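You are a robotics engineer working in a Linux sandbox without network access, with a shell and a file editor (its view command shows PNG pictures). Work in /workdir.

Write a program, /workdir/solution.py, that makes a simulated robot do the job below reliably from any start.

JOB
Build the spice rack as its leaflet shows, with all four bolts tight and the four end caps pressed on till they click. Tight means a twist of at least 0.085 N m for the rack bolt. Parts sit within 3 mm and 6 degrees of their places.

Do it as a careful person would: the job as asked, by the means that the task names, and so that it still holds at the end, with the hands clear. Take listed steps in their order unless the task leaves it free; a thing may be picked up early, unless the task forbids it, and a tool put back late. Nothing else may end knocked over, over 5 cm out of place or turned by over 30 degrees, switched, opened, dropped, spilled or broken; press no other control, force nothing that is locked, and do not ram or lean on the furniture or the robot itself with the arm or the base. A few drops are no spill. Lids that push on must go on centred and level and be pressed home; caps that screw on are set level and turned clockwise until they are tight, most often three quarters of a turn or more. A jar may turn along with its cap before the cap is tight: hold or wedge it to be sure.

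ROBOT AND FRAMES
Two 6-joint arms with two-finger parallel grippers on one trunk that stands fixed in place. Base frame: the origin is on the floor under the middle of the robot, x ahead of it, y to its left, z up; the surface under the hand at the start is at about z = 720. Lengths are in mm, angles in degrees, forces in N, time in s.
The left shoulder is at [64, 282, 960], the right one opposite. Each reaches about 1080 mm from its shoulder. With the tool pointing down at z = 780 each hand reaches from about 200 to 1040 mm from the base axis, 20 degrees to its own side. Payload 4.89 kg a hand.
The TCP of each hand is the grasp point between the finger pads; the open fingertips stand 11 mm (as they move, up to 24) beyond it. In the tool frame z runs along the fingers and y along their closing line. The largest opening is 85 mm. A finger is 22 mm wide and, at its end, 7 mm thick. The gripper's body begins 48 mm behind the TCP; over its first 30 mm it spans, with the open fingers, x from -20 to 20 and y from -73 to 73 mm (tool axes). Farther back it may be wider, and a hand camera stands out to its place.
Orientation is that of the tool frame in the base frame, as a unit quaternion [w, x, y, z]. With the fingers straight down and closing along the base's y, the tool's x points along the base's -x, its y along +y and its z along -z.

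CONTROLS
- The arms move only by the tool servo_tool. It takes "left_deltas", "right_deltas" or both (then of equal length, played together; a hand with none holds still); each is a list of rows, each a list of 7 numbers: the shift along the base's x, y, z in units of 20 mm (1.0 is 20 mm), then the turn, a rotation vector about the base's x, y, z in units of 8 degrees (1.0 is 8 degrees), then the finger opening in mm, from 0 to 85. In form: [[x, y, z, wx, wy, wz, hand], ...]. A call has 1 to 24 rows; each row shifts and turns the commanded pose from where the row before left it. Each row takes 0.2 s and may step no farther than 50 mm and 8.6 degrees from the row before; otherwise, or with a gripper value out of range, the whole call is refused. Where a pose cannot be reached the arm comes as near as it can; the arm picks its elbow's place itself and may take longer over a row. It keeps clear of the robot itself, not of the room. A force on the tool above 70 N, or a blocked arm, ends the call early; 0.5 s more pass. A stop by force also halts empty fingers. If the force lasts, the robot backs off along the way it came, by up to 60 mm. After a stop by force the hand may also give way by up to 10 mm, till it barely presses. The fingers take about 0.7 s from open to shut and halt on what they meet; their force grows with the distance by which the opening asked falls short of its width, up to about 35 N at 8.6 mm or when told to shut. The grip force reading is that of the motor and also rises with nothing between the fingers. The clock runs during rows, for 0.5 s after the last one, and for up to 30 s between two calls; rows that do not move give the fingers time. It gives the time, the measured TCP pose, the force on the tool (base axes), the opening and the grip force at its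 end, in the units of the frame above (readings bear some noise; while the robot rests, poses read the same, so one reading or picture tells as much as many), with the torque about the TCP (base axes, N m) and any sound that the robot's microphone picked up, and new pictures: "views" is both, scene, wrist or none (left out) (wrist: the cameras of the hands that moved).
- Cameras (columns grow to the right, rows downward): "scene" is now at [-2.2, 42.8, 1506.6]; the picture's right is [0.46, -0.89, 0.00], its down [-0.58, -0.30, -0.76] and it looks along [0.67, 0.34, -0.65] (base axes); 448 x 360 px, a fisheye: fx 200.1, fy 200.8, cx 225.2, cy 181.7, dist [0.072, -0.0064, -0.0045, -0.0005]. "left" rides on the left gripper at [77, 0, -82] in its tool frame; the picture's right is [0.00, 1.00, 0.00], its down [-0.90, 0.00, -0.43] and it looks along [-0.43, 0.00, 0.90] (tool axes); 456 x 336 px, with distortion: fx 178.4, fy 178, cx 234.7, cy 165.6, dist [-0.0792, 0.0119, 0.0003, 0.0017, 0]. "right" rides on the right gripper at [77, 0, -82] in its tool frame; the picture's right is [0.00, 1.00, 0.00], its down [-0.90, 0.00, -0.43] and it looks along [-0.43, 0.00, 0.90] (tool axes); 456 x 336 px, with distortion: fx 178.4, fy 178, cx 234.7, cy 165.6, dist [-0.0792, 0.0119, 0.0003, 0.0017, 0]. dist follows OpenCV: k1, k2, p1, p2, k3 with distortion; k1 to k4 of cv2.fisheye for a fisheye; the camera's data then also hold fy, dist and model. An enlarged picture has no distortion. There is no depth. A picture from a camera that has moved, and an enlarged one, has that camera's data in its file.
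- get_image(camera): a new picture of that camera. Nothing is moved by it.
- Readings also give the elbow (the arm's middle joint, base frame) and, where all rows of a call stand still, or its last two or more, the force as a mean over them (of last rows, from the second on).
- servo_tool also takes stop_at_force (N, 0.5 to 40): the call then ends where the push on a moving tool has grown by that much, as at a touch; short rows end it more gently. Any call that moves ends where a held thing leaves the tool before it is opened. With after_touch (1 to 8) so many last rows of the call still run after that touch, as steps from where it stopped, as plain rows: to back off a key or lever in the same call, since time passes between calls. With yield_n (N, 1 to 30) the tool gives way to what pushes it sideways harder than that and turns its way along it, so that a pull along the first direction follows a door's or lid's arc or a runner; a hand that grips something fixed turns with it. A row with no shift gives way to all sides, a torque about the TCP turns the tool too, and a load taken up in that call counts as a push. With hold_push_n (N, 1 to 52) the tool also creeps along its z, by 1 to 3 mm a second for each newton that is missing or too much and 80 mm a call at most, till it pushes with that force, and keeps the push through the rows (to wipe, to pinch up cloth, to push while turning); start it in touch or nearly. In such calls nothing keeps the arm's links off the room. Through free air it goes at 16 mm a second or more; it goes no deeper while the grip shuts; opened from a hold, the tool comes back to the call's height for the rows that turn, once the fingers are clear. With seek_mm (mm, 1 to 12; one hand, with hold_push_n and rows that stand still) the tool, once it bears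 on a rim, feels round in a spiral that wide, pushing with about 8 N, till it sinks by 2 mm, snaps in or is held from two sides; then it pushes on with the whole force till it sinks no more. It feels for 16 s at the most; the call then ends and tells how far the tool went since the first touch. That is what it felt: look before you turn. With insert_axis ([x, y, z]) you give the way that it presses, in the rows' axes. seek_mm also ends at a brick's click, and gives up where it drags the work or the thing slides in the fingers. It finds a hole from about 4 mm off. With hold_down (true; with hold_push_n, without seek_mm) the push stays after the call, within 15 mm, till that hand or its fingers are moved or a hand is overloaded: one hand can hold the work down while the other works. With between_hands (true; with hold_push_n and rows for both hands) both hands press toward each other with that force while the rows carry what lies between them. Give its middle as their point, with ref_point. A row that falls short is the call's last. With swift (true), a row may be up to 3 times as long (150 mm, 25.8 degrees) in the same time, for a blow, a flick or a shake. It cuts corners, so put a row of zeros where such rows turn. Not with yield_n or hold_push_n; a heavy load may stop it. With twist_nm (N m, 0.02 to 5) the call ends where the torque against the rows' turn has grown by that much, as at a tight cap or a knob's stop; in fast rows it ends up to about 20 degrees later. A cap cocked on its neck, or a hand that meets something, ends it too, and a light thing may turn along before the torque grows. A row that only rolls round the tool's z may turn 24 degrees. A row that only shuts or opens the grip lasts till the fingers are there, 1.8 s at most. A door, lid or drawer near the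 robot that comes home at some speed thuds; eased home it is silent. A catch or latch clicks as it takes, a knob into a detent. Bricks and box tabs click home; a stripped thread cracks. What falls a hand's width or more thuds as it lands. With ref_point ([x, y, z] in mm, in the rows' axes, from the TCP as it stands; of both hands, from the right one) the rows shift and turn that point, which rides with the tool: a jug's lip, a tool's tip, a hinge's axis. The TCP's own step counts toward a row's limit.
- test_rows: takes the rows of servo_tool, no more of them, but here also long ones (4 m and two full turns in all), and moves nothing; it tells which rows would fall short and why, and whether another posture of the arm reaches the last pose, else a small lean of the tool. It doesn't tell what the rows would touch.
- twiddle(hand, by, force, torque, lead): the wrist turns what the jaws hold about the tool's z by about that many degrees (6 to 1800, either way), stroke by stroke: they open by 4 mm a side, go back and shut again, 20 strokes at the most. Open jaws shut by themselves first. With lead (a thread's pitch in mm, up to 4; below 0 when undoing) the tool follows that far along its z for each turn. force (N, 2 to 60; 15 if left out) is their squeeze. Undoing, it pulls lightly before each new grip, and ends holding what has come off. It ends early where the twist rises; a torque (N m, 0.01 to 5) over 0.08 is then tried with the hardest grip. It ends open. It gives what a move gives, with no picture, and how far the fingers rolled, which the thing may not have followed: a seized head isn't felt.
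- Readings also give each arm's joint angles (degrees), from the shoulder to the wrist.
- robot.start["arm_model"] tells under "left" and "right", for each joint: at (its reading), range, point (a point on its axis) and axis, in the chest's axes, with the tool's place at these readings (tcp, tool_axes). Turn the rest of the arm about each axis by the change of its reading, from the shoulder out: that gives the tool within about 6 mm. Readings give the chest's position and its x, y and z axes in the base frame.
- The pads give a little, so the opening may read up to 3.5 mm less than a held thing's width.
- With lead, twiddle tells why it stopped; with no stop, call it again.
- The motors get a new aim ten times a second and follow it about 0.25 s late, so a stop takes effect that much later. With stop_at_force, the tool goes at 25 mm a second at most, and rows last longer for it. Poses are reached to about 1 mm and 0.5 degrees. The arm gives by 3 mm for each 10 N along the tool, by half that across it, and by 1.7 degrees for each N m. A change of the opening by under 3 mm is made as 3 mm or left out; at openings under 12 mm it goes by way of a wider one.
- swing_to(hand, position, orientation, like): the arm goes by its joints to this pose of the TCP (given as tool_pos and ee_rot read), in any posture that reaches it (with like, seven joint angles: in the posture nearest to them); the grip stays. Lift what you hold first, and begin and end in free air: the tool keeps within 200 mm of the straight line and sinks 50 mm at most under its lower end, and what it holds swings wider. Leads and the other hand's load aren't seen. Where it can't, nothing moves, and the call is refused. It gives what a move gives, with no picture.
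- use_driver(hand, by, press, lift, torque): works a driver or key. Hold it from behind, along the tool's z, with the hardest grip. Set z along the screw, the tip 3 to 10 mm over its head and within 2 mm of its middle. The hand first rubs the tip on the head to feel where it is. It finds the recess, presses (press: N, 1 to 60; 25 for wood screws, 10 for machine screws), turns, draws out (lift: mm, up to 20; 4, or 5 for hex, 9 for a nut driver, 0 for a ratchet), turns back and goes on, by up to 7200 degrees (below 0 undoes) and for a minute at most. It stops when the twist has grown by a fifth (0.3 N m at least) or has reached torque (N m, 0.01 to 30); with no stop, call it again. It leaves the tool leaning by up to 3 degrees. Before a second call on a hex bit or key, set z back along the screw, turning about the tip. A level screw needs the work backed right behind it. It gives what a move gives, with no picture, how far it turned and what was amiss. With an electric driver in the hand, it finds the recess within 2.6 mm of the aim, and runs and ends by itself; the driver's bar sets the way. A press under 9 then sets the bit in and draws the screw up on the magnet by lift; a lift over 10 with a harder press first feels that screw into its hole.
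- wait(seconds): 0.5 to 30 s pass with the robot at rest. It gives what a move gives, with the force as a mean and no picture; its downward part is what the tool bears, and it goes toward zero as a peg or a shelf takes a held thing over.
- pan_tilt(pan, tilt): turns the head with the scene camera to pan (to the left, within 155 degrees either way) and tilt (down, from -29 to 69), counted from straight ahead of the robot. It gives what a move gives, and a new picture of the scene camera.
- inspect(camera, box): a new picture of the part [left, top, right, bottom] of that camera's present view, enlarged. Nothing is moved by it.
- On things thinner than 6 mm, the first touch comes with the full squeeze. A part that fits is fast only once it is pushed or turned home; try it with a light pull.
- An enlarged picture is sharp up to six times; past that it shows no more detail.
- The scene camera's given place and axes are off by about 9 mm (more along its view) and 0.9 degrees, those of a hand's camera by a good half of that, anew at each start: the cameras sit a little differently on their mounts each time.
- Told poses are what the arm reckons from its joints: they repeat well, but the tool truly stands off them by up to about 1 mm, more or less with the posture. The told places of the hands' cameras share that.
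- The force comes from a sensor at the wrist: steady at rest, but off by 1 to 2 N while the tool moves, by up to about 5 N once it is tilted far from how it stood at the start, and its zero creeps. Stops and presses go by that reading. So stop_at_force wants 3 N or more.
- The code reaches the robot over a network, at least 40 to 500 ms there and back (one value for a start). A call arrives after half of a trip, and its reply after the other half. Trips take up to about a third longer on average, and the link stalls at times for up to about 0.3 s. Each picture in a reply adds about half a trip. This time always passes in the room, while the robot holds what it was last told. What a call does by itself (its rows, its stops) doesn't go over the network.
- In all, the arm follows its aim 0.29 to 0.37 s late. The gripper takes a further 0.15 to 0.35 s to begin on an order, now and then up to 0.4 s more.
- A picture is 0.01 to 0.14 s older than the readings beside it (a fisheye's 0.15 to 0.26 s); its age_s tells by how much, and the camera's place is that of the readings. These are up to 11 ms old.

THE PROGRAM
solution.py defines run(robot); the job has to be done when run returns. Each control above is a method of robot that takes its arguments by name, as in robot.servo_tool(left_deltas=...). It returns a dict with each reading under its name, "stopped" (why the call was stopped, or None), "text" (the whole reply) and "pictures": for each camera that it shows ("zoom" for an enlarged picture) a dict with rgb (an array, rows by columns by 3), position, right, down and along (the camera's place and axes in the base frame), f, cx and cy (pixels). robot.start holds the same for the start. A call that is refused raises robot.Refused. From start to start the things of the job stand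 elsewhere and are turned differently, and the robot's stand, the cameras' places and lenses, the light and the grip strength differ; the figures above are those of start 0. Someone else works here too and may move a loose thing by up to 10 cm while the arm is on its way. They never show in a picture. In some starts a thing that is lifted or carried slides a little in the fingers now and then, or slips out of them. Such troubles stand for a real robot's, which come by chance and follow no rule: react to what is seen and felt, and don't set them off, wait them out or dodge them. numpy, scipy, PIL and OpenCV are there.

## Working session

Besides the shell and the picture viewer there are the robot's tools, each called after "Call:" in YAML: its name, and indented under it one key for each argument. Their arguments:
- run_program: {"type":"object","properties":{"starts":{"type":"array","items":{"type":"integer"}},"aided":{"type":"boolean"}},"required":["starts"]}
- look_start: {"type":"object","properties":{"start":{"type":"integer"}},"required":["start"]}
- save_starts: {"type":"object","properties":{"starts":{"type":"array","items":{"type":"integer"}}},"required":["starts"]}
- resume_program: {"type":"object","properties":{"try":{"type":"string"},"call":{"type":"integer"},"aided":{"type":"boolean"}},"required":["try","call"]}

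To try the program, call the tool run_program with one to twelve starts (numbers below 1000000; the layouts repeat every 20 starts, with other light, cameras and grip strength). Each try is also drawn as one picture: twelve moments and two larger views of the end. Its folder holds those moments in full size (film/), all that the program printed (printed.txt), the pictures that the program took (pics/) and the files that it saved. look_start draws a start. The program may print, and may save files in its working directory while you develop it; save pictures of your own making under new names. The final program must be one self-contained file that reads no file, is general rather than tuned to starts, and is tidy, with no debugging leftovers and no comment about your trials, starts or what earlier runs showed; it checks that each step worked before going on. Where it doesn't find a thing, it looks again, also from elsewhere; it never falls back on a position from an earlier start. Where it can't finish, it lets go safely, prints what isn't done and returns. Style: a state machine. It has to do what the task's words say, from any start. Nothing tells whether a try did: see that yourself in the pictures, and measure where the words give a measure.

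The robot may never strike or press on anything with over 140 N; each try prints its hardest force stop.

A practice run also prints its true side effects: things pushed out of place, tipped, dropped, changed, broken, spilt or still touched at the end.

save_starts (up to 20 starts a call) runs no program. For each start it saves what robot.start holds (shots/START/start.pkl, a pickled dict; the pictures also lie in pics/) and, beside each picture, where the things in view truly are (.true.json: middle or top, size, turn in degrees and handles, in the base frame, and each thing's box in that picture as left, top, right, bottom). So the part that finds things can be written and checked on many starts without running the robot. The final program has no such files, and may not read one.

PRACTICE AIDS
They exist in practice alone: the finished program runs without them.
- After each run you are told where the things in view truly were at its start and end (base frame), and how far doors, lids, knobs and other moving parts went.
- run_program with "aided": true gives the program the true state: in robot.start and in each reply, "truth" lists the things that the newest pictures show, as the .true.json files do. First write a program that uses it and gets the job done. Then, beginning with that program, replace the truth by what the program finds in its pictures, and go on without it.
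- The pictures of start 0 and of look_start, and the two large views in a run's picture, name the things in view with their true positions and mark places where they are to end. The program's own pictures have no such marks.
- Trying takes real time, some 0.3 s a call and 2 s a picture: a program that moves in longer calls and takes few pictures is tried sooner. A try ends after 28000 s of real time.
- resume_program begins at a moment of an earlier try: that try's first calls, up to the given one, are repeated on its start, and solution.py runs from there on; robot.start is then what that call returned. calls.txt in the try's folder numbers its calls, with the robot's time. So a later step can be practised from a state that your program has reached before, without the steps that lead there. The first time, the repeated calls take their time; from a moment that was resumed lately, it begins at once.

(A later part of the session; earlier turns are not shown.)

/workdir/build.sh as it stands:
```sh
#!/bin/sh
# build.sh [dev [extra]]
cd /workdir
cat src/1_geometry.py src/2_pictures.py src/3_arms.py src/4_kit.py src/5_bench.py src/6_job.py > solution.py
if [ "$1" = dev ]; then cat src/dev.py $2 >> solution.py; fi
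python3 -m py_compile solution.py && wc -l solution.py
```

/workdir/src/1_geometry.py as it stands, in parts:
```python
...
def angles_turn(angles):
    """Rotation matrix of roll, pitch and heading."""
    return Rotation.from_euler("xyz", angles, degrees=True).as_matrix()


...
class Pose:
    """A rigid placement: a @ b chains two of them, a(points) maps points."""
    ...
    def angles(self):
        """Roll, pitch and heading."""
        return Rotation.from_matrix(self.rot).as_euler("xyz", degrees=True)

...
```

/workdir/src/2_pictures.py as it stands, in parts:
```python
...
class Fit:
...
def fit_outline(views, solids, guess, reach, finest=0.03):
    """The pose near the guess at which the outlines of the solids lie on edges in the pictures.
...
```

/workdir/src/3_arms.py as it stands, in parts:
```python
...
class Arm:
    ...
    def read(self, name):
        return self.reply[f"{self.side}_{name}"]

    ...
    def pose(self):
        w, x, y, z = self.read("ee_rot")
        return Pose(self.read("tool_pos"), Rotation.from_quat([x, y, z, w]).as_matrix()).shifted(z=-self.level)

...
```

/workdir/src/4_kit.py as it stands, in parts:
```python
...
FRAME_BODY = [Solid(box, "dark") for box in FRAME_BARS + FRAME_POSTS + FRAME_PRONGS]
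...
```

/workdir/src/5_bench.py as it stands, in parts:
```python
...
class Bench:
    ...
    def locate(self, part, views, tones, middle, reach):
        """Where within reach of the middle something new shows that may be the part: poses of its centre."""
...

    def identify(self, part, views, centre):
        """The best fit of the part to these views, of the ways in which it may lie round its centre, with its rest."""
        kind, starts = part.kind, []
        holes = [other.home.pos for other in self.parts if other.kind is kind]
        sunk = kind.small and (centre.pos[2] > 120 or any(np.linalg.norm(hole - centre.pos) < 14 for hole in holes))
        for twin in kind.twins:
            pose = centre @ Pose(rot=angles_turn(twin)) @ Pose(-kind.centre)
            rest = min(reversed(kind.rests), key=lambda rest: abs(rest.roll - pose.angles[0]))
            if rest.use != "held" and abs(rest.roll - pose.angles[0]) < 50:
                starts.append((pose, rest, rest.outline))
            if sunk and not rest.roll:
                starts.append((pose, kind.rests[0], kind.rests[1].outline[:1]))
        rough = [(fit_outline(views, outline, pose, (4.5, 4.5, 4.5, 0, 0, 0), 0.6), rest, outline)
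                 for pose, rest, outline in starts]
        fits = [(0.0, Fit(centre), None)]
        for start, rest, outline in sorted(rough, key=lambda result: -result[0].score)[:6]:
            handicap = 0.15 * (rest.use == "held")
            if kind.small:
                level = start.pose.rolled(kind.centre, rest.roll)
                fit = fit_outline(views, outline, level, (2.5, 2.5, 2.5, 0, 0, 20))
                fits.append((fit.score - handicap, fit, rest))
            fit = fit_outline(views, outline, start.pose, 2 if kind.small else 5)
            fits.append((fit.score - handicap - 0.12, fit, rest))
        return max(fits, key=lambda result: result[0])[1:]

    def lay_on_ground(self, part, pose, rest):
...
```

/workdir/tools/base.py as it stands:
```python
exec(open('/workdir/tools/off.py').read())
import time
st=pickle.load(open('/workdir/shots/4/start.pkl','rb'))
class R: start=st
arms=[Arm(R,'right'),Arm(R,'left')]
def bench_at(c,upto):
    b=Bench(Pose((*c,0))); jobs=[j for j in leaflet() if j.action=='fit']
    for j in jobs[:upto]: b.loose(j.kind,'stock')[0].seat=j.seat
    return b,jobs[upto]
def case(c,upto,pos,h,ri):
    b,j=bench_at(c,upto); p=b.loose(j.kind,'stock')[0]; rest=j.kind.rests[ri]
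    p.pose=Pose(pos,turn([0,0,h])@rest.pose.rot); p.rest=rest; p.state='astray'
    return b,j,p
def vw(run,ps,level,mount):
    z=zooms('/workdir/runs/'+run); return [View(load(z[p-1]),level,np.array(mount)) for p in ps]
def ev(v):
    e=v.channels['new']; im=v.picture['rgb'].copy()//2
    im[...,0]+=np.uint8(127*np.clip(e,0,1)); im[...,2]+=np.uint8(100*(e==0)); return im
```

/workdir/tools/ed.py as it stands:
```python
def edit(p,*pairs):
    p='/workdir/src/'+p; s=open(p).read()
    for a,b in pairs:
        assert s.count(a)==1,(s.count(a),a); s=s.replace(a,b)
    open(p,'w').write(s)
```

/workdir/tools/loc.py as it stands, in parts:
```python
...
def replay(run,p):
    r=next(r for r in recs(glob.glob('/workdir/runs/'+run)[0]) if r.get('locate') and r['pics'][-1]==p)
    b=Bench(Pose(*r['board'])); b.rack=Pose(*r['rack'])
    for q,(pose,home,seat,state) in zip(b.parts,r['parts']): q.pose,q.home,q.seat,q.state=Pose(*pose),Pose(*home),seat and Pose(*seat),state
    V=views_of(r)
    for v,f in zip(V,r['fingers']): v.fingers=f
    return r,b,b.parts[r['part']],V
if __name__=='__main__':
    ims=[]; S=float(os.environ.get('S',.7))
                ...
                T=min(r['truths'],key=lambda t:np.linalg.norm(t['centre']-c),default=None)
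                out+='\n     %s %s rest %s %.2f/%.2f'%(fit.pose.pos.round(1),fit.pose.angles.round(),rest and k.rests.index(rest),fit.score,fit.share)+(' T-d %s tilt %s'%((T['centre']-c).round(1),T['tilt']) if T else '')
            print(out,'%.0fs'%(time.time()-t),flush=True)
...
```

```bash
cd /workdir && cat > /tmp/t2.py <<'E'
src=open('/workdir/tools/loc.py').read().split("if __name__")[0]; exec(src)
for a in sys.argv[1:]:
    run,ps=a.split(':')
    for p in map(int,ps.split(',')):
        r,b,part,V=replay(run,p); k=part.kind
        f=b.locate(part,V,r['tones'],r['middle'],r['reach'])
        if not f: print(run,p,'none'); continue
        for twin in k.twins:
            pose0=f[0]@Pose(rot=angles_turn(twin))@Pose(-k.centre)
            if abs(pose0.angles[0]-90)>50: pose0=f[0]@Pose(yaw=180)@Pose(rot=angles_turn(twin))@Pose(-k.centre)
            if abs(pose0.angles[0]-90)>50: continue
            for seq in ((5,5,5,5),(8,4,4,4),(3,3,3,3)):
                out=[]; t=time.time(); pose=fit_outline(V,FRAME_BODY,pose0,(4.5,4.5,4.5,0,0,0),.6).pose
                for reach in seq:
                    fit=fit_outline(V,FRAME_BODY,pose,reach,0.2); pose=fit.pose; out.append('%.2f/%.2f'%(fit.score,fit.share))
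                print(run,p,twin,seq,out,pose.pos.round(),pose.angles.round(),'%.1fs'%(time.time()-t),flush=True)
E
python3 /tmp/t2.py 032_start7:37,68,76,33
```

```text
032_start7 37 (0, 0, 0) (5, 5, 5, 5) ['0.43/0.33', '0.51/0.36', '0.52/0.36', '0.67/0.48'] [670. 394.   7.] [ 102.    3. -178.] 1.8s
032_start7 37 (0, 0, 0) (8, 4, 4, 4) ['0.51/0.40', '0.55/0.42', '0.83/0.67', '0.84/0.67'] [670. 395.  10.] [ 102.   -0. -179.] 1.7s
032_start7 37 (0, 0, 0) (3, 3, 3, 3) ['0.42/0.32', '0.43/0.32', '0.43/0.32', '0.44/0.33'] [670. 396.  11.] [  92.    5. -178.] 1.6s
032_start7 37 (0, 180, 0) (5, 5, 5, 5) ['0.44/0.31', '0.44/0.31', '0.44/0.31', '0.44/0.31'] [676. 314.  10.] [90. -7.  3.] 1.8s
032_start7 37 (0, 180, 0) (8, 4, 4, 4) ['0.42/0.29', '0.42/0.28', '0.44/0.30', '0.45/0.31'] [677. 311.   5.] [86. -5.  3.] 1.7s
032_start7 37 (0, 180, 0) (3, 3, 3, 3) ['0.37/0.26', '0.38/0.28', '0.39/0.28', '0.39/0.28'] [675. 315.  13.] [90. -5.  2.] 1.6s
032_start7 68 (0, 0, 0) (5, 5, 5, 5) ['0.75/0.61', '0.84/0.67', '0.85/0.67', '0.85/0.67'] [669. 395.  11.] [ 102.   -0. -179.] 1.8s
032_start7 68 (0, 0, 0) (8, 4, 4, 4) ['0.73/0.60', '0.84/0.68', '0.84/0.66', '0.84/0.66'] [669. 395.  10.] [ 102.   -0. -179.] 1.7s
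032_start7 68 (0, 0, 0) (3, 3, 3, 3) ['0.56/0.41', '0.56/0.41', '0.56/0.41', '0.56/0.41'] [670. 396.   8.] [  98.   -1. -178.] 1.6s
032_start7 68 (0, 180, 0) (5, 5, 5, 5) ['0.62/0.40', '0.62/0.41', '0.62/0.41', '0.62/0.41'] [672. 313.  25.] [78. -1.  2.] 1.8s
032_start7 68 (0, 180, 0) (8, 4, 4, 4) ['0.62/0.40', '0.62/0.40', '0.62/0.40', '0.62/0.40'] [673. 313.  24.] [79. -1.  2.] 1.7s
032_start7 68 (0, 180, 0) (3, 3, 3, 3) ['0.59/0.42', '0.60/0.42', '0.60/0.43', '0.69/0.51'] [671. 313.  28.] [78.  0.  1.] 1.5s
032_start7 76 (0, 0, 0) (5, 5, 5, 5) ['0.55/0.44', '0.83/0.66', '0.83/0.65', '0.83/0.65'] [670. 395.  10.] [ 102.   -0. -179.] 1.8s
032_start7 76 (0, 0, 0) (8, 4, 4, 4) ['0.55/0.42', '0.82/0.65', '0.83/0.66', '0.83/0.66'] [670. 395.  10.] [ 102.   -0. -179.] 1.8s
032_start7 76 (0, 0, 0) (3, 3, 3, 3) ['0.55/0.43', '0.60/0.49', '0.72/0.56', '0.83/0.66'] [670. 395.  10.] [ 102.   -0. -179.] 1.7s
032_start7 76 (0, 180, 0) (5, 5, 5, 5) ['0.73/0.51', '0.74/0.51', '0.74/0.51', '0.74/0.51'] [671. 313.  28.] [78.  0.  1.] 1.8s
032_start7 76 (0, 180, 0) (8, 4, 4, 4) ['0.74/0.52', '0.74/0.52', '0.74/0.52', '0.74/0.52'] [671. 313.  28.] [78.  0.  1.] 1.7s
032_start7 76 (0, 180, 0) (3, 3, 3, 3) ['0.59/0.40', '0.73/0.52', '0.74/0.51', '0.74/0.51'] [671. 313.  28.] [78.  0.  1.] 1.5s
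032_start7 33 (0, 0, 0) (5, 5, 5, 5) ['0.82/0.60', '0.87/0.64', '0.93/0.68', '1.05/0.75'] [670. 395.   9.] [ 101.   -0. -178.] 1.7s
032_start7 33 (0, 0, 0) (8, 4, 4, 4) ['0.90/0.66', '0.97/0.69', '1.05/0.75', '1.06/0.76'] [670. 395.   9.] [ 102.   -1. -179.] 1.7s
032_start7 33 (0, 0, 0) (3, 3, 3, 3) ['0.79/0.59', '0.81/0.60', '0.82/0.61', '0.84/0.62'] [671. 396.   5.] [  95.   -1. -178.] 1.6s
032_start7 33 (0, 180, 0) (5, 5, 5, 5) ['0.67/0.48', '0.71/0.48', '0.84/0.59', '0.96/0.68'] [673. 314.  26.] [79. -1.  2.] 1.9s
032_start7 33 (0, 180, 0) (8, 4, 4, 4) ['0.85/0.59', '0.96/0.67', '0.98/0.70', '0.98/0.70'] [672. 313.  27.] [78.  0.  2.] 1.8s
032_start7 33 (0, 180, 0) (3, 3, 3, 3) ['0.67/0.47', '0.67/0.47', '0.67/0.47', '0.67/0.47'] [674. 310.   7.] [89. -1.  2.] 1.6s
```

```bash
cd /workdir && cat > /tmp/e.py <<'E'
exec(open('/workdir/tools/ed.py').read())
edit('5_bench.py',('''    def identify(self, part, views, centre):
        """The best fit of the part to these views, of the ways in which it may lie round its centre, with its rest."""
        kind, starts''','''    def identify(self, part, views, centre):
        """The best fit of the part to these views, with its rest. A large part is fitted anew round each better fit."""
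        best = (0.0, Fit(centre @ Pose(-part.kind.centre)), None)
        for reach in (2,) if part.kind.small else (8, 4, 8, 4, 4):
            centre = best[1].pose @ Pose(part.kind.centre)
            best = max(best, *self.fits(part, views, centre, reach), key=lambda result: result[0])
        return best[1:]

    def fits(self, part, views, centre, reach):
        """Merit, fit and rest for the likeliest ways in which the part may lie round its centre."""
        kind, starts'''),
('''        fits = [(0.0, Fit(centre), None)]
        for start, rest, outline in sorted(rough, key=lambda result: -result[0].score)[:6]:
''','''        for start, rest, outline in sorted(rough, key=lambda result: -result[0].score)[:6 if kind.small else 3]:
'''),
('''                fits.append((fit.score - handicap, fit, rest))
            fit = fit_outline(views, outline, start.pose, 2 if kind.small else 5)
            fits.append((fit.score - handicap - 0.12, fit, rest))
        return max(fits, key=lambda result: result[0])[1:]
''','''                yield fit.score - handicap, fit, rest
            fit = fit_outline(views, outline, start.pose, reach)
            yield fit.score - handicap - 0.12, fit, rest
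'''),
('best = max(best, *self.fits(part, views, centre, reach), key=','best = max([best, *self.fits(part, views, centre, reach)], key='))
E
python3 /tmp/e.py; I=1 S=0.6 python3 tools/loc.py 032_start7:33,37,68,76 032_start9:33,49,76,84,117 032_start12:86 032_start2:36
```

```text
032_start7 p33 side frame -> [([674.0, 357.0, 7.0], [91.0, 1.0, -179.0])]
     [670.2 395.3   9.4] [ 102.   -0. -179.] rest 2 1.06/0.77 T-d [-0.3 -0.2  1.8] tilt 102 17s
032_start7 p37 side frame -> [([675.0, 355.0, 11.0], [90.0, 6.0, -179.0])]
     [669.5 395.1  10.2] [ 102.   -0. -179.] rest 2 0.85/0.67 T-d [ 0.6 -0.1  1. ] tilt 102 14s
032_start7 p68 side frame -> [([673.0, 356.0, 16.0], [98.0, -0.0, -178.0])]
     [669.4 395.2  10.3] [ 102.   -0. -179.] rest 2 0.85/0.68 T-d [ 0.7 -0.2  0.8] tilt 102 14s
032_start7 p76 side frame -> [([676.0, 356.0, 14.0], [96.0, -0.0, -179.0])]
     [669.6 395.2  10.1] [ 102.   -0. -179.] rest 2 0.84/0.65 T-d [ 0.6 -0.2  1. ] tilt 102 16s
032_start9 p33 slat -> [([719.0, 226.0, 13.0], [13.0, -0.0, 87.0])]
     [718.7 225.5  19.7] [-1. -0. 87.] rest 0 2.02/1.00 T-d [ 0.2 -0.5  0.3] tilt 0 6s
032_start9 p49 side frame -> [([881.0, 283.0, 84.0], [180.0, 1.0, -178.0])]
     [881.1 281.2 121.8] [-1. -0.  0.] rest 1 1.46/0.87 T-d [-0.2 -0.7  0.2] tilt 0 9s
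032_start9 p76 side frame -> [([690.0, 247.0, 21.0], [81.0, -2.0, 86.0])]
     [647.3 252.   14.8] [ 99.  -0. -94.] rest 2 1.10/0.76 T-d [ 0.3 -0.9  0.7] tilt 99 14s
032_start9 p84 side frame -> [([902.0, 113.0, 77.0], [178.0, 2.0, 135.0])]
     [899.7 112.1 121.3] [  0.   0. -44.] rest 1 1.64/0.92 T-d [ 0.2 -1.2  0.7] tilt 0 9s
032_start9 p117 upper shelf -> [([672.0, -68.0, 14.0], [-4.0, -1.0, -91.0])]
     [671.6 -69.6  16.6] [  0.   0. -91.] rest 1 1.68/0.88 T-d [0.4 0.6 0.1] tilt 0 7s
032_start12 p86 upper shelf -> [([568.0, 30.0, 19.0], [9.0, 1.0, -89.0])]
     [567.9  29.3  16.7] [ -0.  -0. -89.] rest 1 1.84/0.95 T-d [ 1.  -0.3  0. ] tilt 0 7s
032_start2 p36 side frame -> [([830.0, 389.0, 85.0], [-179.0, -2.0, 180.0])]
     [831.8 390.1 122.3] [-0. -0.  0.] rest 1 1.83/0.88 T-d [ 0.1 -0.  -0.3] tilt 0 9s
```

```bash
cd /workdir && cat /tmp/sc.py src/drops2.py; sed -n 1,127p src/dev.py | cut -c1-170; nproc
```

```text
DROPS = {'side frame': 1, 'upper shelf': 1, 'slat': 1}
SPAN = (0.05, 0.35)
SEED = 3
REAL_LIMIT = 3300
def SKIP(k, j):
    if k < 3: j.drops = 0
    return 6 <= k <= 9 or k > 11

# random drops within the real job; tightening is skipped
_RNG = {}
def SETUP(b):
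    b.jobs = [j for j in b.jobs if j.action == 'fit']
    for j in b.jobs:
        if j.spot is HEAD: j.spot, j.marks = PIN, [(x, s * 90, 148.3) for x in (17, -17) for s in (-1, 1)]
        j.drops = DROPS.get(j.kind.name, 0)
    if 'SKIP' in globals(): b.jobs = [j for k, j in enumerate(b.jobs) if not SKIP(k, j)]
def HOOK(b, state):
    if state.__name__ == 'finish' and len(b.jobs) > 1:
        log('GAVE UP', b.job.kind.name)
        if b.job.kind in (FRAME, SHELF): return None
        for p in b.bench.loose(b.job.kind, 'astray', 'missing', 'lost'): p.state = 'gone'
        return b.job_done
    if state.__name__ == 'carry' and b.job.drops and not b.plan.rest and b.plan.part.state == 'stock':
        rng = _RNG.setdefault('r', np.random.default_rng(int(b.bench.board.pos[0] * 100) + SEED))
        b.job.drops -= 1; a = b.arm; kind = b.job.kind
        tool = b.plan.goal @ b.held.inverse()
        hang = max(hand.pos[2] - (hand @ b.held)(kind.points)[:, 2].min() for hand in (a.aim, tool))
        target, height = tool.shifted(z=kind.entry + 25), CLEAR_HEIGHT + max(0.0, hang - tip_reach(0))
        poses = a.line([a.drawn_in(p.at_height(height)) for p in (a.aim, target) if p.pos[2] < height - 1] + [target], 40)[:24]
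        k = int(rng.uniform(*SPAN) * (len(poses) - 1)); rows = []
        for n, pose in enumerate(poses[:k + 4]):
            rows.append([*(pose.pos - a.aim.pos) / 20, *turn_vector(pose.rot @ a.aim.rot.T) / 8, 0. if n < k else min(85., b.plan.grasp.width + 8)])
            a.aim = pose
        a.grip = rows[-1][-1]
        a.reply = b.robot.servo_tool(**{a.side + '_deltas': np.array(rows).tolist()})
        log('DROP', kind.name, 'row %d of %d' % (k, len(poses)), poses[min(k + 1, len(poses) - 1)].pos)
        b.robot.wait(seconds=1.5)
        raise Slipped('dropped on purpose')


# ================================================================ development wrapper (never in the final file)
import pickle, time as _time, os, traceback
np.set_printoptions(precision=2, suppress=True, linewidth=200)
_LOG = open('log.txt', 'w')
_S = {'time': 0, 'truth': [], 'n': 0, 'b': None, 'state': '', 'pic': 0, 'marks': ''}
_NAMES = {'slat': 'bamboo slat', 'side frame': 'side frame', 'upper shelf': 'upper shelf', 'bolt': 'rack bolt', 'guard rod': 'guard rod', 'end cap': 'end cap'}
_MID = {'slat': -7, 'side frame': -42, 'upper shelf': 3.3, 'bolt': -8.5, 'guard rod': 0, 'end cap': -9.3}
def log(*a): print('%4.0f #%d' % (_S['time'], _S['n']), *a, file=_LOG, flush=True)
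def fmt(p): return '%s h%.2f' % (p.pos, p.heading) if p is not None else 'None'
def tru(kind, pose):
    c = pose((0, 0, _MID[kind.name])) + (0, 0, 735)
    ts = [t for t in _S['truth'] if t['name'] == _NAMES[kind.name]]
    if not ts: return ''
    t = min(ts, key=lambda t: np.linalg.norm(np.array(t['centre']) - c))
    return 'T-d %s yaw %s tilt %s' % (np.round(np.array(t['centre']) - c, 1), t['yaw'], t['tilt'])
class _Robot:
    def __init__(s, r): s.r = r; s.start = r.start; s.Refused = r.Refused
    def __getattr__(s, name):
        f = getattr(s.r, name)
        def call(**k):
            _S['cpu'] = _time.process_time()
            rep = f(**k); _S['n'] += 1
            _S['time'] = rep.get('time', _S['time'])
            if rep.get('truth') and name == 'inspect': _S['truth'] = rep['truth']
            if 'heard' in rep.get('text', ''): log('   ', [l for l in rep['text'].split('\n') if 'heard' in l])
            if name == 'twiddle': log('    twiddle', rep['fingers rolled'], rep['strokes'], rep['stopped'], rep[k['hand'] + '_tool_pos'], rep[k['hand'] + '_ft_force'])
            elif rep.get('stopped') and 'as much as was asked' not in rep['stopped']: log('    STOP', rep['stopped'][:150])
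            if name == 'inspect':
                _S['pic'] += 1; rep['pictures']['zoom']['n'] = _S['pic']
            return rep
        return call
def _wrap(cls, name, after):
    f = getattr(cls, name)
    def g(self, *a, **k):
        before = self.held if cls is Builder else None
        r = f(self, *a, **k); after(self, r, a, before); return r
    g.__name__ = name
    setattr(cls, name, g)
_fo = fit_outline
_REC = []
def _pr(p): return (p.pos, p.rot)
def fit_outline(views, solids, guess, reach, finest=0.03):
    r = _fo(views, solids, guess, reach, finest); _S['fit'] = r
    if finest > 0.1: return r
    b = _S['b']; kind = b.job.kind
    rest = next((k for k, x in enumerate(kind.rests) if x.outline is solids), None)
    _REC.append(dict(pics=[v.picture['n'] for v in views], state=_S['state'], kind=kind.name, rest=rest, cams=[_pr(v.camera) for v in views], guess=_pr(guess), reach=reac
    return r
_fm = fit_marks
def fit_marks(pairs, pose):
    r = _fm(pairs, pose); _S['marks'] = 'n%d miss %.2f' % (len(pairs), r[1]); return r
_fb = find_board
def find_board(view):
    r = _fb(view); log('board', fmt(r[0]), '%.2f' % r[1]); return r
_sp = search_pattern
def search_pattern(view, solids, guess, reach, turns):
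    r = _sp(view, solids, guess, reach, turns)
    if _S['state'] != 'calibrate': log('      pattern p%d r%d' % (view.picture['n'], reach), *('%.2f%s' % (s, p.pos[:2].round()) for p, s in r[:3 if reach > 30 else 1]))
    return r
_wrap(Builder, 'survey_rack', lambda s, r, a, b: log('  rack', r, fmt(s.bench.rack), _S['marks'], 'tilt %.0f' % s.arm.pose.tilt))
_wrap(Builder, 'measure', lambda s, r, a, b: log('  measure', a[0].name, 'p%d' % _S['pic'], fmt(a[2].inverse() @ r.pose), 'share %.2f' % r.share, tru(a[0], r.pose)))
_wrap(Builder, 'check_hold', lambda s, r, a, b: log('  hold', 'p%d' % _S['pic'], (b.inverse() @ s.held).pos, 'share %.2f' % _S['fit'].share, 'raw', (b.inverse() @ s.arm.p
def _examined(s, r, a, b):
    p = a[0]
    log('  examine p%d' % _S['pic'], r, *((p.pose.pos.round(1), p.pose.angles.round(), 'rest', p.kind.rests.index(p.rest), tru(p.kind, p.pose)) if r else (a[1].pos.round(
_wrap(Builder, 'examine', _examined)
def _identified(s, r, a, b):
    fit, rest = r
    log('    identify', len(a[1]), 'views', fit.pose.pos.round(1), fit.pose.angles.round(), 'rest', rest and a[0].kind.rests.index(rest), '%.2f/%.2f' % (fit.score, fit.sh
_wrap(Bench, 'identify', _identified)
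def _located(s, r, a, b):
    import copy
    _REC.append(dict(locate=True, pics=[v.picture['n'] for v in a[1]], cams=[_pr(v.camera) for v in a[1]], fingers=[v.fingers for v in a[1]], tones=dict(a[2]), middle=a[3
        parts=[(_pr(p.pose), _pr(p.home), p.seat and _pr(p.seat), p.state) for p in s.parts], truths=[t for t in _S['truth'] if t['name'] == _NAMES[a[0].kind.name]], stat
    log('    locate p%d' % _S['pic'], len(a[1]), 'views at', a[3].round(), '->', *(p.pos.round() for p in r), 'cpu %.0f' % _time.process_time())
_wrap(Bench, 'locate', _located)
_wrap(Builder, 'touch', lambda s, r, a, b: log('  touch %.2f' % r))
_wrap(Builder, 'calibrate', lambda s, r, a, b: log('  mount', s.arm.side, s.arm.mount, 'level %.2f' % s.arm.level, fmt(s.bench.board)))
def _planned(s, r, a, b):
    p = s.plan
    if not p: return log('  no plan')
    log('  plan', p.arm.side, 'o%d c%d' % (p.grasp.opening, p.grasp.cost), *('y%.0f t%.0f s%.0f' % (t.yaw, t.tilt, p.arm.slack(t)) for t in (p.start @ p.grasp.tool, p.goa
_wrap(Builder, 'find_part', _planned)
_wrap(Builder, 'choose_way', lambda s, r, a, b: (not s.plan or s.plan.rest) and _planned(s, r, a, b))
def _feel(s, r, a, b):
    if _S['state'] in ('insert', 'set_down', 'drag'):
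        log('    feel', r, 'gap %.1f' % (s.pose.pos[2] - a[0] - 10), 'o', s.read('opening'), 'F', s.read('ft_force'), 'T', s.read('torque'))
_wrap(Arm, 'feel_down', _feel)
def _settled(s, r, a, b):
    if _S['state'] == 'insert': log('    settled', (s.pose.pos - a[0].pos)[:2], '%.2f' % wrap(s.pose.yaw - a[0].yaw))
_wrap(Arm, 'settle', _settled)
import threading, sys
def _watch(main):
    t0 = _time.time()
    while True:
        _time.sleep(5)
        if _time.process_time() - _S.get('cpu', 0) > 240 or _time.time() - t0 > globals().get('REAL_LIMIT', 6000):
            log('WATCHDOG', ''.join(traceback.format_stack(sys._current_frames()[main])[-6:]))
            pickle.dump(_REC, open('rec.pkl', 'wb')); os._exit(3)
def run(robot):
    threading.Thread(target=_watch, args=(threading.get_ident(),), daemon=True).start()
    r = _Robot(robot)
    b = _S['b'] = Builder(r)
    state = b.find_kit
    try:
        if 'SETUP' in globals(): state = SETUP(b) or state
        while state:
            _S['state'] = state.__name__
            if state.__name__ == 'next_job' and b.jobs:
                log('JOB', b.job.action, b.job.kind.name, b.job.seat.pos, 'attempt', b.attempts + 1)
                if 'STOP_AT' in globals() and STOP_AT(b): break
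            if state.__name__ in ('drag', 'find_missing', 'find_lost', 'set_down', 'finish'): log(' ', state.__name__)
            try:
                state = (HOOK(b, state) if 'HOOK' in globals() else None) or state
                _S['state'] = state.__name__
                state = state()
            except (Trouble, robot.Refused) as trouble:
                log('TROUBLE in', _S['state'], trouble)
                if isinstance(trouble, Slipped): log('    at', fmt(b.arm.pose), 'from', b.plan.start.pos, 'to', b.plan.goal.pos)
                state = b.after_trouble(trouble)
    except Exception:
        log(traceback.format_exc()); raise
    finally:
        pickle.dump(_REC, open('rec.pkl', 'wb'))
        log('END jobs left', len(b.jobs), 'cpu %.0f' % _time.process_time())
2
```

```bash
cd /workdir && cat > /tmp/sc.py <<'E'
DROPS = {'upper shelf': 1, 'bolt': 1, 'guard rod': 1, 'end cap': 1}
SPAN = (0.05, 0.35)
SEED = 4
REAL_LIMIT = 4200
def SKIP(k, j):
    return k in (9, 10, 11, 17)
E
cat /tmp/sc.py src/drops2.py > /tmp/t.py && ./build.sh dev /tmp/t.py && rm -rf old/src_033 && cp -r src old/src_033
```

```text
1996 solution.py
```

Call:
run_program:
  starts: [1,5,10,13]
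  aided: true

```text
start 1: the program ran to its end; ended at 1167 s after 571 calls; force stops 0; side effects: none; picture: runs/033_start1/film.png
truly, at the start (base frame, mm): bamboo slat middle [495.0, 275.0, 748.0], turned -90.0 degrees; bamboo slat middle [531.0, 275.0, 748.0], turned -90.0 degrees; bamboo slat middle [567.0, 275.0, 748.0], turned -90.0 degrees; bamboo slat middle [603.0, 275.0, 748.0], turned -90.0 degrees; bamboo slat middle [639.0, 275.0, 748.0], turned -90.0 degrees; side frame middle [732.0, 330.0, 815.0], turned -90.0 degrees; guard rod middle [640.0, -220.0, 754.0], turned 0.0 degrees; side frame middle [732.0, 240.0, 815.0], turned -90.0 degrees; guard rod middle [640.0, -260.0, 754.0], turned 0.0 degrees; upper shelf middle [520.0, -20.0, 755.0], turned -90.0 degrees; rack bolt middle [500.0, -385.0, 749.0], turned -90.0 degrees; end cap middle [505.0, -322.0, 748.0], turned -90.0 degrees; rack bolt middle [535.0, -385.0, 749.0], turned -90.0 degrees; end cap middle [553.0, -322.0, 748.0], turned -90.0 degrees; rack bolt middle [570.0, -385.0, 749.0], turned -90.0 degrees; end cap middle [601.0, -322.0, 748.0], turned -90.0 degrees
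truly, at the end (base frame, mm): bamboo slat middle [694.0, -21.0, 755.0], turned -90.0 degrees; bamboo slat middle [660.0, -20.0, 755.0], turned -90.0 degrees; bamboo slat middle [626.0, -20.0, 755.0], turned -90.0 degrees; bamboo slat middle [603.0, 275.0, 748.0], turned -90.0 degrees; bamboo slat middle [639.0, 275.0, 748.0], turned -90.0 degrees; side frame middle [660.0, -155.0, 823.0], turned -90.0 degrees; guard rod middle [640.0, -220.0, 754.0], turned 0.0 degrees; side frame middle [660.0, 116.0, 823.0], turned -90.0 degrees; guard rod middle [640.0, -260.0, 754.0], turned 0.0 degrees; upper shelf middle [660.0, -19.0, 874.0], turned -90.0 degrees; end cap middle [505.0, -322.0, 748.0], turned -90.0 degrees; end cap middle [553.0, -322.0, 748.0], turned -90.0 degrees; end cap middle [601.0, -322.0, 748.0], turned -90.0 degrees; end cap middle [649.0, -322.0, 748.0], turned -90.0 degrees
trouble: the part left the fingers
trouble: dropped on purpose
trouble: the upper shelf stands 3 mm over its seat
trouble: the upper shelf stands 3 mm over its seat
trouble: the upper shelf stands 3 mm over its seat
trouble: the upper shelf stands 3 mm over its seat
trouble: the upper shelf stands 3 mm over its seat
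trouble: the upper shelf stands 3 mm over its seat
trouble: the upper shelf stands 3 mm over its seat
trouble: the upper shelf stands 3 mm over its seat
trouble: the upper shelf stands 3 mm over its seat
trouble: the upper shelf stands 3 mm over its seat
trouble: the upper shelf stands 3 mm over its seat
trouble: the upper shelf stands 3 mm over its seat
trouble: the upper shelf stands 3 mm over its seat
not done: fit the upper shelf at [0. 0.] of the rack
not done: fit the bolt at [ 18. 135.] of the rack
not done: fit the bolt at [-18. 135.] of the rack
not done: fit the bolt at [  18. -135.] of the rack
not done: fit the guard rod at [50.  0.] of the rack
not done: fit the guard rod at [-50.   0.] of the rack
not done: fit the end cap at [ 50. 135.] of the rack
not done: fit the end cap at [-50. 135.] of the rack
not done: fit the end cap at [  50. -135.] of the rack

start 5: the program ran to its end; ended at 1635 s after 791 calls; force stops 0; side effects: sr cap0 on the floor; picture: runs/033_start5/film.png
truly, at the start (base frame, mm): bamboo slat middle [595.0, 325.0, 748.0], turned -90.0 degrees; bamboo slat middle [631.0, 325.0, 748.0], turned -90.0 degrees; bamboo slat middle [667.0, 325.0, 748.0], turned -90.0 degrees; bamboo slat middle [703.0, 325.0, 748.0], turned -90.0 degrees; bamboo slat middle [739.0, 325.0, 748.0], turned -90.0 degrees; side frame middle [832.0, 380.0, 815.0], turned -90.0 degrees; guard rod middle [740.0, -170.0, 754.0], turned 0.0 degrees; side frame middle [832.0, 290.0, 815.0], turned -90.0 degrees; guard rod middle [740.0, -210.0, 754.0], turned 0.0 degrees; upper shelf middle [620.0, 30.0, 755.0], turned -90.0 degrees; rack bolt middle [600.0, -335.0, 749.0], turned -90.0 degrees; end cap middle [605.0, -272.0,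 748.0], turned -90.0 degrees; rack bolt middle [635.0, -335.0, 749.0], turned -90.0 degrees; end cap middle [653.0, -272.0, 748.0], turned -90.0 degrees; rack bolt middle [670.0, -335.0, 749.0], turned -90.0 degrees; end cap middle [701.0, -272.0, 748.0], turned -90.0 degrees
truly, at the end (base frame, mm): bamboo slat middle [795.0, 30.0, 755.0], turned -90.0 degrees; bamboo slat middle [761.0, 30.0, 755.0], turned -90.0 degrees; bamboo slat middle [726.0, 30.0, 755.0], turned -90.0 degrees; bamboo slat middle [703.0, 325.0, 748.0], turned -90.0 degrees; bamboo slat middle [739.0, 325.0, 748.0], turned -90.0 degrees; side frame middle [760.0, 165.0, 823.0], turned -90.0 degrees; guard rod middle [810.0, 31.0, 891.0], turned 90.0 degrees; side frame middle [760.0, -105.0, 823.0], turned -90.0 degrees; guard rod middle [737.0, -210.0, 754.0], turned 0.0 degrees; upper shelf middle [760.0, 31.0, 871.0], turned -90.0 degrees; rack bolt middle [778.0, 165.0, 871.0], turned -32.0 degrees; end cap middle [719.0, 19.0, 9.0], turned -39.0 degrees; rack bolt middle [742.0, 165.0, 871.0], turned -74.0 degrees; end cap middle [810.0, 166.0, 907.0], turned -90.0 degrees; rack bolt middle [778.0, -105.0, 871.0], turned -89.0 degrees; end cap middle [709.0, 166.0, 907.0], turned -180.0 degrees
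trouble: dropped on purpose
trouble: dropped on purpose
trouble: dropped on purpose
trouble: the part left the fingers
trouble: dropped on purpose
trouble: no guard rod can be taken
trouble: no guard rod can be taken
trouble: no guard rod can be taken
trouble: no guard rod can be taken
trouble: dropped on purpose
trouble: the end cap is not found
trouble: dropped on purpose
trouble: dropped on purpose
the spice rack is built

start 10: the program ran to its end; ended at 1038 s after 539 calls; force stops 0; side effects: none; picture: runs/033_start10/film.png
truly, at the start (base frame, mm): bamboo slat middle [495.0, 325.0, 748.0], turned -90.0 degrees; bamboo slat middle [531.0, 325.0, 748.0], turned -90.0 degrees; bamboo slat middle [567.0, 325.0, 748.0], turned -90.0 degrees; bamboo slat middle [603.0, 325.0, 748.0], turned -90.0 degrees; bamboo slat middle [639.0, 325.0, 748.0], turned -90.0 degrees; side frame middle [732.0, 380.0, 815.0], turned -90.0 degrees; guard rod middle [640.0, -170.0, 754.0], turned 0.0 degrees; side frame middle [732.0, 290.0, 815.0], turned -90.0 degrees; guard rod middle [640.0, -210.0, 754.0], turned 0.0 degrees; upper shelf middle [520.0, 30.0, 755.0], turned -90.0 degrees; rack bolt middle [500.0, -335.0, 749.0], turned -90.0 degrees; end cap middle [505.0, -272.0, 748.0], turned -90.0 degrees; rack bolt middle [535.0, -335.0, 749.0], turned -90.0 degrees; end cap middle [553.0, -272.0, 748.0], turned -90.0 degrees; rack bolt middle [570.0, -335.0, 749.0], turned -90.0 degrees; end cap middle [601.0, -272.0, 748.0], turned -90.0 degrees
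truly, at the end (base frame, mm): bamboo slat middle [694.0, 30.0, 755.0], turned -90.0 degrees; bamboo slat middle [661.0, 30.0, 755.0], turned -90.0 degrees; bamboo slat middle [626.0, 30.0, 755.0], turned -90.0 degrees; bamboo slat middle [603.0, 325.0, 748.0], turned -90.0 degrees; bamboo slat middle [639.0, 325.0, 748.0], turned -90.0 degrees; side frame middle [660.0, -105.0, 823.0], turned -90.0 degrees; guard rod middle [640.0, -170.0, 754.0], turned 0.0 degrees; side frame middle [660.0, 167.0, 823.0], turned -90.0 degrees; guard rod middle [640.0, -210.0, 754.0], turned 0.0 degrees; upper shelf middle [660.0, 29.0, 874.0], turned -90.0 degrees; end cap middle [505.0, -272.0, 748.0], turned -90.0 degrees; end cap middle [553.0, -272.0, 748.0], turned -90.0 degrees; end cap middle [601.0, -272.0, 748.0], turned -90.0 degrees; end cap middle [649.0, -272.0, 748.0], turned -90.0 degrees
trouble: dropped on purpose
trouble: the upper shelf stands 3 mm over its seat
trouble: the upper shelf stands 3 mm over its seat
trouble: the upper shelf stands 3 mm over its seat
trouble: the upper shelf stands 3 mm over its seat
trouble: the upper shelf stands 3 mm over its seat
trouble: the upper shelf stands 3 mm over its seat
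trouble: the upper shelf stands 3 mm over its seat
trouble: the upper shelf stands 3 mm over its seat
trouble: the upper shelf stands 3 mm over its seat
trouble: the upper shelf stands 3 mm over its seat
trouble: the upper shelf stands 3 mm over its seat
trouble: the upper shelf stands 3 mm over its seat
trouble: the upper shelf stands 3 mm over its seat
not done: fit the upper shelf at [0. 0.] of the rack
not done: fit the bolt at [ 18. 135.] of the rack
not done: fit the bolt at [-18. 135.] of the rack
not done: fit the bolt at [  18. -135.] of the rack
not done: fit the guard rod at [50.  0.] of the rack
not done: fit the guard rod at [-50.   0.] of the rack
not done: fit the end cap at [ 50. 135.] of the rack
not done: fit the end cap at [-50. 135.] of the rack
not done: fit the end cap at [  50. -135.] of the rack

start 13: the program ran to its end; ended at 1761 s after 922 calls; force stops 0; side effects: none; picture: runs/033_start13/film.png
truly, at the start (base frame, mm): bamboo slat middle [645.0, 375.0, 748.0], turned -90.0 degrees; bamboo slat middle [681.0, 375.0, 748.0], turned -90.0 degrees; bamboo slat middle [717.0, 375.0, 748.0], turned -90.0 degrees; bamboo slat middle [753.0, 375.0, 748.0], turned -90.0 degrees; bamboo slat middle [789.0, 375.0, 748.0], turned -90.0 degrees; side frame middle [882.0, 430.0, 815.0], turned -90.0 degrees; guard rod middle [790.0, -120.0, 754.0], turned 0.0 degrees; side frame middle [882.0, 340.0, 815.0], turned -90.0 degrees; guard rod middle [790.0, -160.0, 754.0], turned 0.0 degrees; upper shelf middle [670.0, 80.0, 755.0], turned -90.0 degrees; end cap middle [655.0, -222.0, 748.0], turned -90.0 degrees; rack bolt middle [685.0, -285.0, 749.0], turned -90.0 degrees; end cap middle [703.0, -222.0, 748.0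], turned -90.0 degrees; rack bolt middle [720.0, -285.0, 749.0], turned -90.0 degrees; end cap middle [751.0, -222.0, 748.0], turned -90.0 degrees; end cap middle [799.0, -222.0, 748.0], turned -90.0 degrees
truly, at the end (base frame, mm): bamboo slat middle [844.0, 80.0, 755.0], turned -90.0 degrees; bamboo slat middle [810.0, 80.0, 755.0], turned -90.0 degrees; bamboo slat middle [776.0, 81.0, 755.0], turned -90.0 degrees; bamboo slat middle [753.0, 375.0, 748.0], turned -90.0 degrees; bamboo slat middle [789.0, 375.0, 748.0], turned -90.0 degrees; side frame middle [809.0, 216.0, 823.0], turned -90.0 degrees; guard rod middle [859.0, 80.0, 891.0], turned 90.0 degrees; side frame middle [810.0, -55.0, 823.0], turned -90.0 degrees; guard rod middle [784.0, -176.0, 749.0], turned -11.0 degrees; upper shelf middle [809.0, 80.0, 871.0], turned -90.0 degrees; end cap middle [859.0, 216.0, 907.0], turned 180.0 degrees; rack bolt middle [827.0, 216.0, 871.0], turned -28.0 degrees; end cap middle [759.0, 216.0, 907.0], turned -90.0 degrees; rack bolt middle [791.0, 216.0, 871.0], turned 88.0 degrees; end cap middle [654.0, -179.0, 744.0], turned 154.0 degrees; rack bolt middle [828.0, -55.0, 871.0], turned 149.0 degrees
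trouble: dropped on purpose
trouble: dropped on purpose
trouble: the bolt is not found
trouble: dropped on purpose
trouble: dropped on purpose
trouble: dropped on purpose
trouble: no guard rod can be taken
trouble: no guard rod can be taken
trouble: the left arm does not reach [1074.   96.   66.]
trouble: the left arm does not reach [1074.   96.   66.]
trouble: the left arm does not reach [1074.   96.   66.]
trouble: the left arm does not reach [1074.   96.   66.]
trouble: the left arm does not reach [1074.   96.   66.]
trouble: the left arm does not reach [1074.   96.   66.]
trouble: the left arm does not reach [1074.   96.   66.]
trouble: the left arm does not reach [1074.   96.   66.]
trouble: the left arm does not reach [1074.   96.   66.]
trouble: dropped on purpose
trouble: dropped on purpose
trouble: dropped on purpose
trouble: the fingers did not get hold of the end cap
trouble: the fingers did not get hold of the end cap
trouble: the fingers did not get hold of the end cap
the spice rack is built
```

```bash
cd /workdir; grep -n -A48 "JOB fit upper shelf" runs/033_start10/log.txt | head -110 | cut -c1-190
```

```text
45: 259 #140 JOB fit upper shelf [  0.   0. 133.] attempt 1
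46- 297 #160   mount right [ 1.55  2.38 -8.34 -0.14 -0.03 -0.45] level 735.00 [660.1   30.23   0.  ] h-0.07
47: 297 #160 JOB fit upper shelf [  0.   0. 133.] attempt 1
48- 302 #164   rack True [660.23  29.56   0.  ] h-0.07 n4 miss 0.13 tilt 2
49- 305 #166   measure upper shelf p46 [-0.52 -0.28 -0.  ] h-0.05 share 1.00 T-d [-0.4  0.1 -0.3] yaw -90.0 tilt 0
50- 305 #166   plan right o85 c0 y90 t0 s286 y90 t0 s159 cpu 8
51- 323 #175 DROP upper shelf row 0 of 10 [520.59  28.87 123.31]
52- 325 #176 TROUBLE in carry dropped on purpose
53- 325 #176     at [520.1  30.1 192.9] h-89.68 from [520.38  29.87  17.  ] to [660.23  29.56 133.  ]
54: 328 #178 JOB fit upper shelf [  0.   0. 133.] attempt 3
55- 328 #178   find_missing
56- 339 #186     locate p50 4 views at [520.  30.  30.] -> [521.  29.  14.] cpu 13
57- 356 #194     locate p54 4 views at [521.  29.  14.] -> [522.  31.  15.] cpu 18
58- 356 #194     identify 4 views [520.3  30.1  16.4] [ -0.  -0. -90.] rest 1 1.80/0.92 T-d [-0.4 -0.1  0.3] yaw -90.0 tilt 0
59- 356 #194   examine p54 True [520.3  30.1  16.4] [ -0.  -0. -90.] rest 1 T-d [-0.4 -0.1  0.3] yaw -90.0 tilt 0 cpu 20
60: 356 #194 JOB fit upper shelf [  0.   0. 133.] attempt 4
61- 369 #198   rack True [660.21  29.85   0.  ] h-0.05 n4 miss 0.12 tilt 0
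62- 369 #198   plan right o85 c0 y90 t0 s284 y90 t0 s159 cpu 20
63- 387 #207   hold p57 [0. 0. 0.] share 0.71 raw [ 0.05 -0.   -0.  ] T-d [ 0.1 -0.1  0.8] yaw -90.0 tilt 0
64- 392 #211     settled [ 0.09 -0.18] -0.11
65- 395 #212     feel True gap 37.0 o 79.2 F [0.4, 0.7, -2.4] T [-0.13, 0.02, 0.01]
66- 403 #218     settled [0.09 0.72] 0.13
67- 409 #219     feel True gap 22.7 o 78.8 F [0.2, 1.5, -0.2] T [-0.35, -0.03, 0.0]
68- 413 #222     settled [0.19 0.02] -0.11
69- 422 #224     feel True gap 3.2 o 78.8 F [0.5, 0.5, 0.3] T [0.08, 0.15, 0.03]
70- 429 #228   measure upper shelf p58 [-0.21 -0.55  0.  ] h-0.10 share 0.84 T-d [-0.8 -0.6  2.7] yaw -90.0 tilt 1
71- 437 #231   touch 2.90
72- 439 #232 TROUBLE in check_seat the upper shelf stands 3 mm over its seat
73: 442 #234 JOB fit upper shelf [  0.   0. 133.] attempt 6
74- 442 #234   find_missing
75- 453 #242     locate p62 4 views at [660.  30.  30.] -> [661.  28. 142.] cpu 25
76- 466 #250     locate p66 4 views at [661.  28. 142.] -> [663.  30. 145.] cpu 29
77- 466 #250     identify 4 views [659.1  28.3 145.1] [-1.  5. 88.] rest 1 0.89/0.47 T-d [ 1.   0.4 -9.4] yaw -90.0 tilt 1
78- 466 #250   examine p66 False [661.  28. 142.] cpu 32
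79- 484 #258     locate p70 4 views at [630. -35.  30.] -> [662.  26. 143.] cpu 36
80- 497 #266     locate p74 4 views at [662.  26. 143.] -> [664.  27. 143.] cpu 40
81- 497 #266     identify 4 views [660.7  29.3 135.1] [-0. -1. 90.] rest 1 1.69/1.00 T-d [-0.7 -0.2  0.6] yaw -90.0 tilt 1
82- 497 #266   examine p74 True [660.7  29.3 135.1] [-0. -1. 90.] rest 1 T-d [-0.7 -0.2  0.6] yaw -90.0 tilt 1 cpu 43
83: 497 #266 JOB fit upper shelf [  0.   0. 133.] attempt 7
84- 507 #268   measure upper shelf p75 [-0.26 -0.62  0.  ] h-0.18 share 0.89 T-d [-0.8 -0.6  2.7] yaw -90.0 tilt 1
85- 515 #271   touch 2.90
86- 516 #272 TROUBLE in check_seat the upper shelf stands 3 mm over its seat
87: 519 #274 JOB fit upper shelf [  0.   0. 133.] attempt 9
88- 519 #274   find_missing
89- 530 #282     locate p79 4 views at [660.  30.  30.] -> [664.  32. 126.] cpu 48
90- 544 #290     locate p83 4 views at [664.  32. 126.] -> [664.  25. 135.] cpu 52
91- 544 #290     identify 4 views [661.   29.1 135.2] [-1. -1. 90.] rest 1 1.72/0.99 T-d [-0.9 -0.1  0.5] yaw -90.0 tilt 1
92- 544 #290   examine p83 True [661.   29.1 135.2] [-1. -1. 90.] rest 1 T-d [-0.9 -0.1  0.5] yaw -90.0 tilt 1 cpu 55
93: 544 #290 JOB fit upper shelf [  0.   0. 133.] attempt 10
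94- 555 #292   measure upper shelf p84 [ 0.  -0.5  0. ] h-0.17 share 0.89 T-d [-0.7 -0.8  2.7] yaw -90.0 tilt 1
95- 563 #295   touch 2.80
96- 565 #296 TROUBLE in check_seat the upper shelf stands 3 mm over its seat
97: 568 #298 JOB fit upper shelf [  0.   0. 133.] attempt 12
98- 568 #298   find_missing
99- 579 #306     locate p88 4 views at [660.  30.  30.] -> [661.  27. 140.] cpu 60
100- 593 #314     locate p92 4 views at [661.  27. 140.] -> [663.  22. 138.] cpu 64
101- 593 #314     identify 4 views [660.9  29.3 135.2] [-0. -1. 90.] rest 1 1.68/1.00 T-d [-0.8 -0.2  0.5] yaw -90.0 tilt 1
102- 593 #314   examine p92 True [660.9  29.3 135.2] [-0. -1. 90.] rest 1 T-d [-0.8 -0.2  0.5] yaw -90.0 tilt 1 cpu 66
103: 593 #314 JOB fit upper shelf [  0.   0. 133.] attempt 13
104- 601 #316   measure upper shelf p93 [-0.27 -0.56  0.  ] h-0.17 share 0.86 T-d [-0.8 -0.6  2.7] yaw -90.0 tilt 1
105- 609 #319   touch 2.80
106- 611 #320 TROUBLE in check_seat the upper shelf stands 3 mm over its seat
107: 614 #322 JOB fit upper shelf [  0.   0. 133.] attempt 15
108- 614 #322   find_missing
109- 625 #330     locate p97 4 views at [660.  30.  30.] -> [662.  21. 140.] cpu 71
110- 638 #338     locate p101 4 views at [662.  21. 140.] -> [665.  28. 137.] cpu 75
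111- 638 #338     identify 4 views [660.8  29.2 135.3] [ 0. -1. 90.] rest 1 1.66/0.98 T-d [-0.8 -0.1  0.4] yaw -90.0 tilt 1
112- 638 #338   examine p101 True [660.8  29.2 135.3] [ 0. -1. 90.] rest 1 T-d [-0.8 -0.1  0.4] yaw -90.0 tilt 1 cpu 77
113: 638 #338 JOB fit upper shelf [  0.   0. 133.] attempt 16
114- 647 #340   measure upper shelf p102 [ 0.   -0.67  0.  ] h-0.22 share 0.86 T-d [-0.9 -0.8  2.7] yaw -90.0 tilt 1
115- 655 #343   touch 2.70
116- 657 #344 TROUBLE in check_seat the upper shelf stands 3 mm over its seat
117: 660 #346 JOB fit upper shelf [  0.   0. 133.] attempt 18
118- 660 #346   find_missing
119- 671 #354     locate p106 4 views at [660.  30.  30.] -> [662.  44. 148.] cpu 82
120- 685 #362     locate p110 4 views at [662.  44. 148.] -> [661.  22. 139.] cpu 86
121- 685 #362     identify 4 views [660.8  29.6 135.2] [-0. -1. 90.] rest 1 1.71/1.00 T-d [-0.8 -0.5  0.5] yaw -90.0 tilt 1
122- 685 #362   examine p110 True [660.8  29.6 135.2] [-0. -1. 90.] rest 1 T-d [-0.8 -0.5  0.5] yaw -90.0 tilt 1 cpu 89
123: 685 #362 JOB fit upper shelf [  0.   0. 133.] attempt 19
124- 694 #364   measure upper shelf p111 [-0.09 -0.61  0.  ] h-0.17 share 0.88 T-d [-0.8 -0.8  2.7] yaw -90.0 tilt 1
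125- 702 #367   touch 3.00
126- 703 #368 TROUBLE in check_seat the upper shelf stands 3 mm over its seat
127: 706 #370 JOB fit upper shelf [  0.   0. 133.] attempt 21
128- 706 #370   find_missing
129- 717 #378     locate p115 4 views at [660.  30.  30.] -> [661.  29. 139.] cpu 93
130- 730 #386     locate p119 4 views at [661.  29. 139.] -> [664.  28. 137.] cpu 97
131- 730 #386     identify 4 views [660.9  29.3 135.3] [-0. -1. 90.] rest 1 1.68/1.00 T-d [-0.9 -0.3  0.4] yaw -90.0 tilt 1
132- 730 #386   examine p119 True [660.9  29.3 135.3] [-0. -1. 90.] rest 1 T-d [-0.9 -0.3  0.4] yaw -90.0 tilt 1 cpu 99
133: 730 #386 JOB fit upper shelf [  0.   0. 133.] attempt 22
134- 738 #388   measure upper shelf p120 [-0.06 -0.49  0.  ] h-0.13 share 0.91 T-d [-0.7 -0.8  2.7] yaw -90.0 tilt 1
135- 746 #391   touch 2.80
136- 747 #392 TROUBLE in check_seat the upper shelf stands 3 mm over its seat
137: 750 #394 JOB fit upper shelf [  0.   0. 133.] attempt 24
138- 750 #394   find_missing
139- 761 #402     locate p124 4 views at [660.  30.  30.] -> [664.  25. 132.] cpu 103
140- 774 #410     locate p128 4 views at [664.  25. 132.] -> [662.  25. 147.] cpu 107
141- 774 #410     identify 4 views [660.8  29.3 135.1] [-0. -1. 90.] rest 1 1.66/1.00 T-d [-0.8 -0.2  0.6] yaw -90.0 tilt 1
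142- 774 #410   examine p128 True [660.8  29.3 135.1] [-0. -1. 90.] rest 1 T-d [-0.8 -0.2  0.6] yaw -90.0 tilt 1 cpu 109
143: 774 #410 JOB fit upper shelf [  0.   0. 133.] attempt 25
144- 783 #412   measure upper shelf p129 [-0.18 -0.62  0.  ] h-0.19 share 0.84 T-d [-0.8 -0.7  2.7] yaw -90.0 tilt 1
145- 791 #415   touch 3.10
146- 792 #416 TROUBLE in check_seat the upper shelf stands 3 mm over its seat
147: 795 #418 JOB fit upper shelf [  0.   0. 133.] attempt 27
148- 795 #418   find_missing
149- 806 #426     locate p133 4 views at [660.  30.  30.] -> [662.  29. 143.] cpu 113
150- 820 #434     locate p137 4 views at [662.  29. 143.] -> [665.  26. 145.] cpu 118
151- 820 #434     identify 4 views [660.9  29.4 135.2] [-0. -1. 90.] rest 1 1.69/1.00 T-d [-0.9 -0.3  0.5] yaw -90.0 tilt 1
152- 820 #434   examine p137 True [660.9  29.4 135.2] [-0. -1. 90.] rest 1 T-d [-0.9 -0.3  0.5] yaw -90.0 tilt 1 cpu 120
153: 820 #434 JOB fit upper shelf [  0.   0. 133.] attempt 28
154- 831 #436   measure upper shelf p138 [ 0.   -0.43  0.  ] h-0.14 share 0.89 T-d [-0.6 -0.8  2.7] yaw -90.0 tilt 1
```

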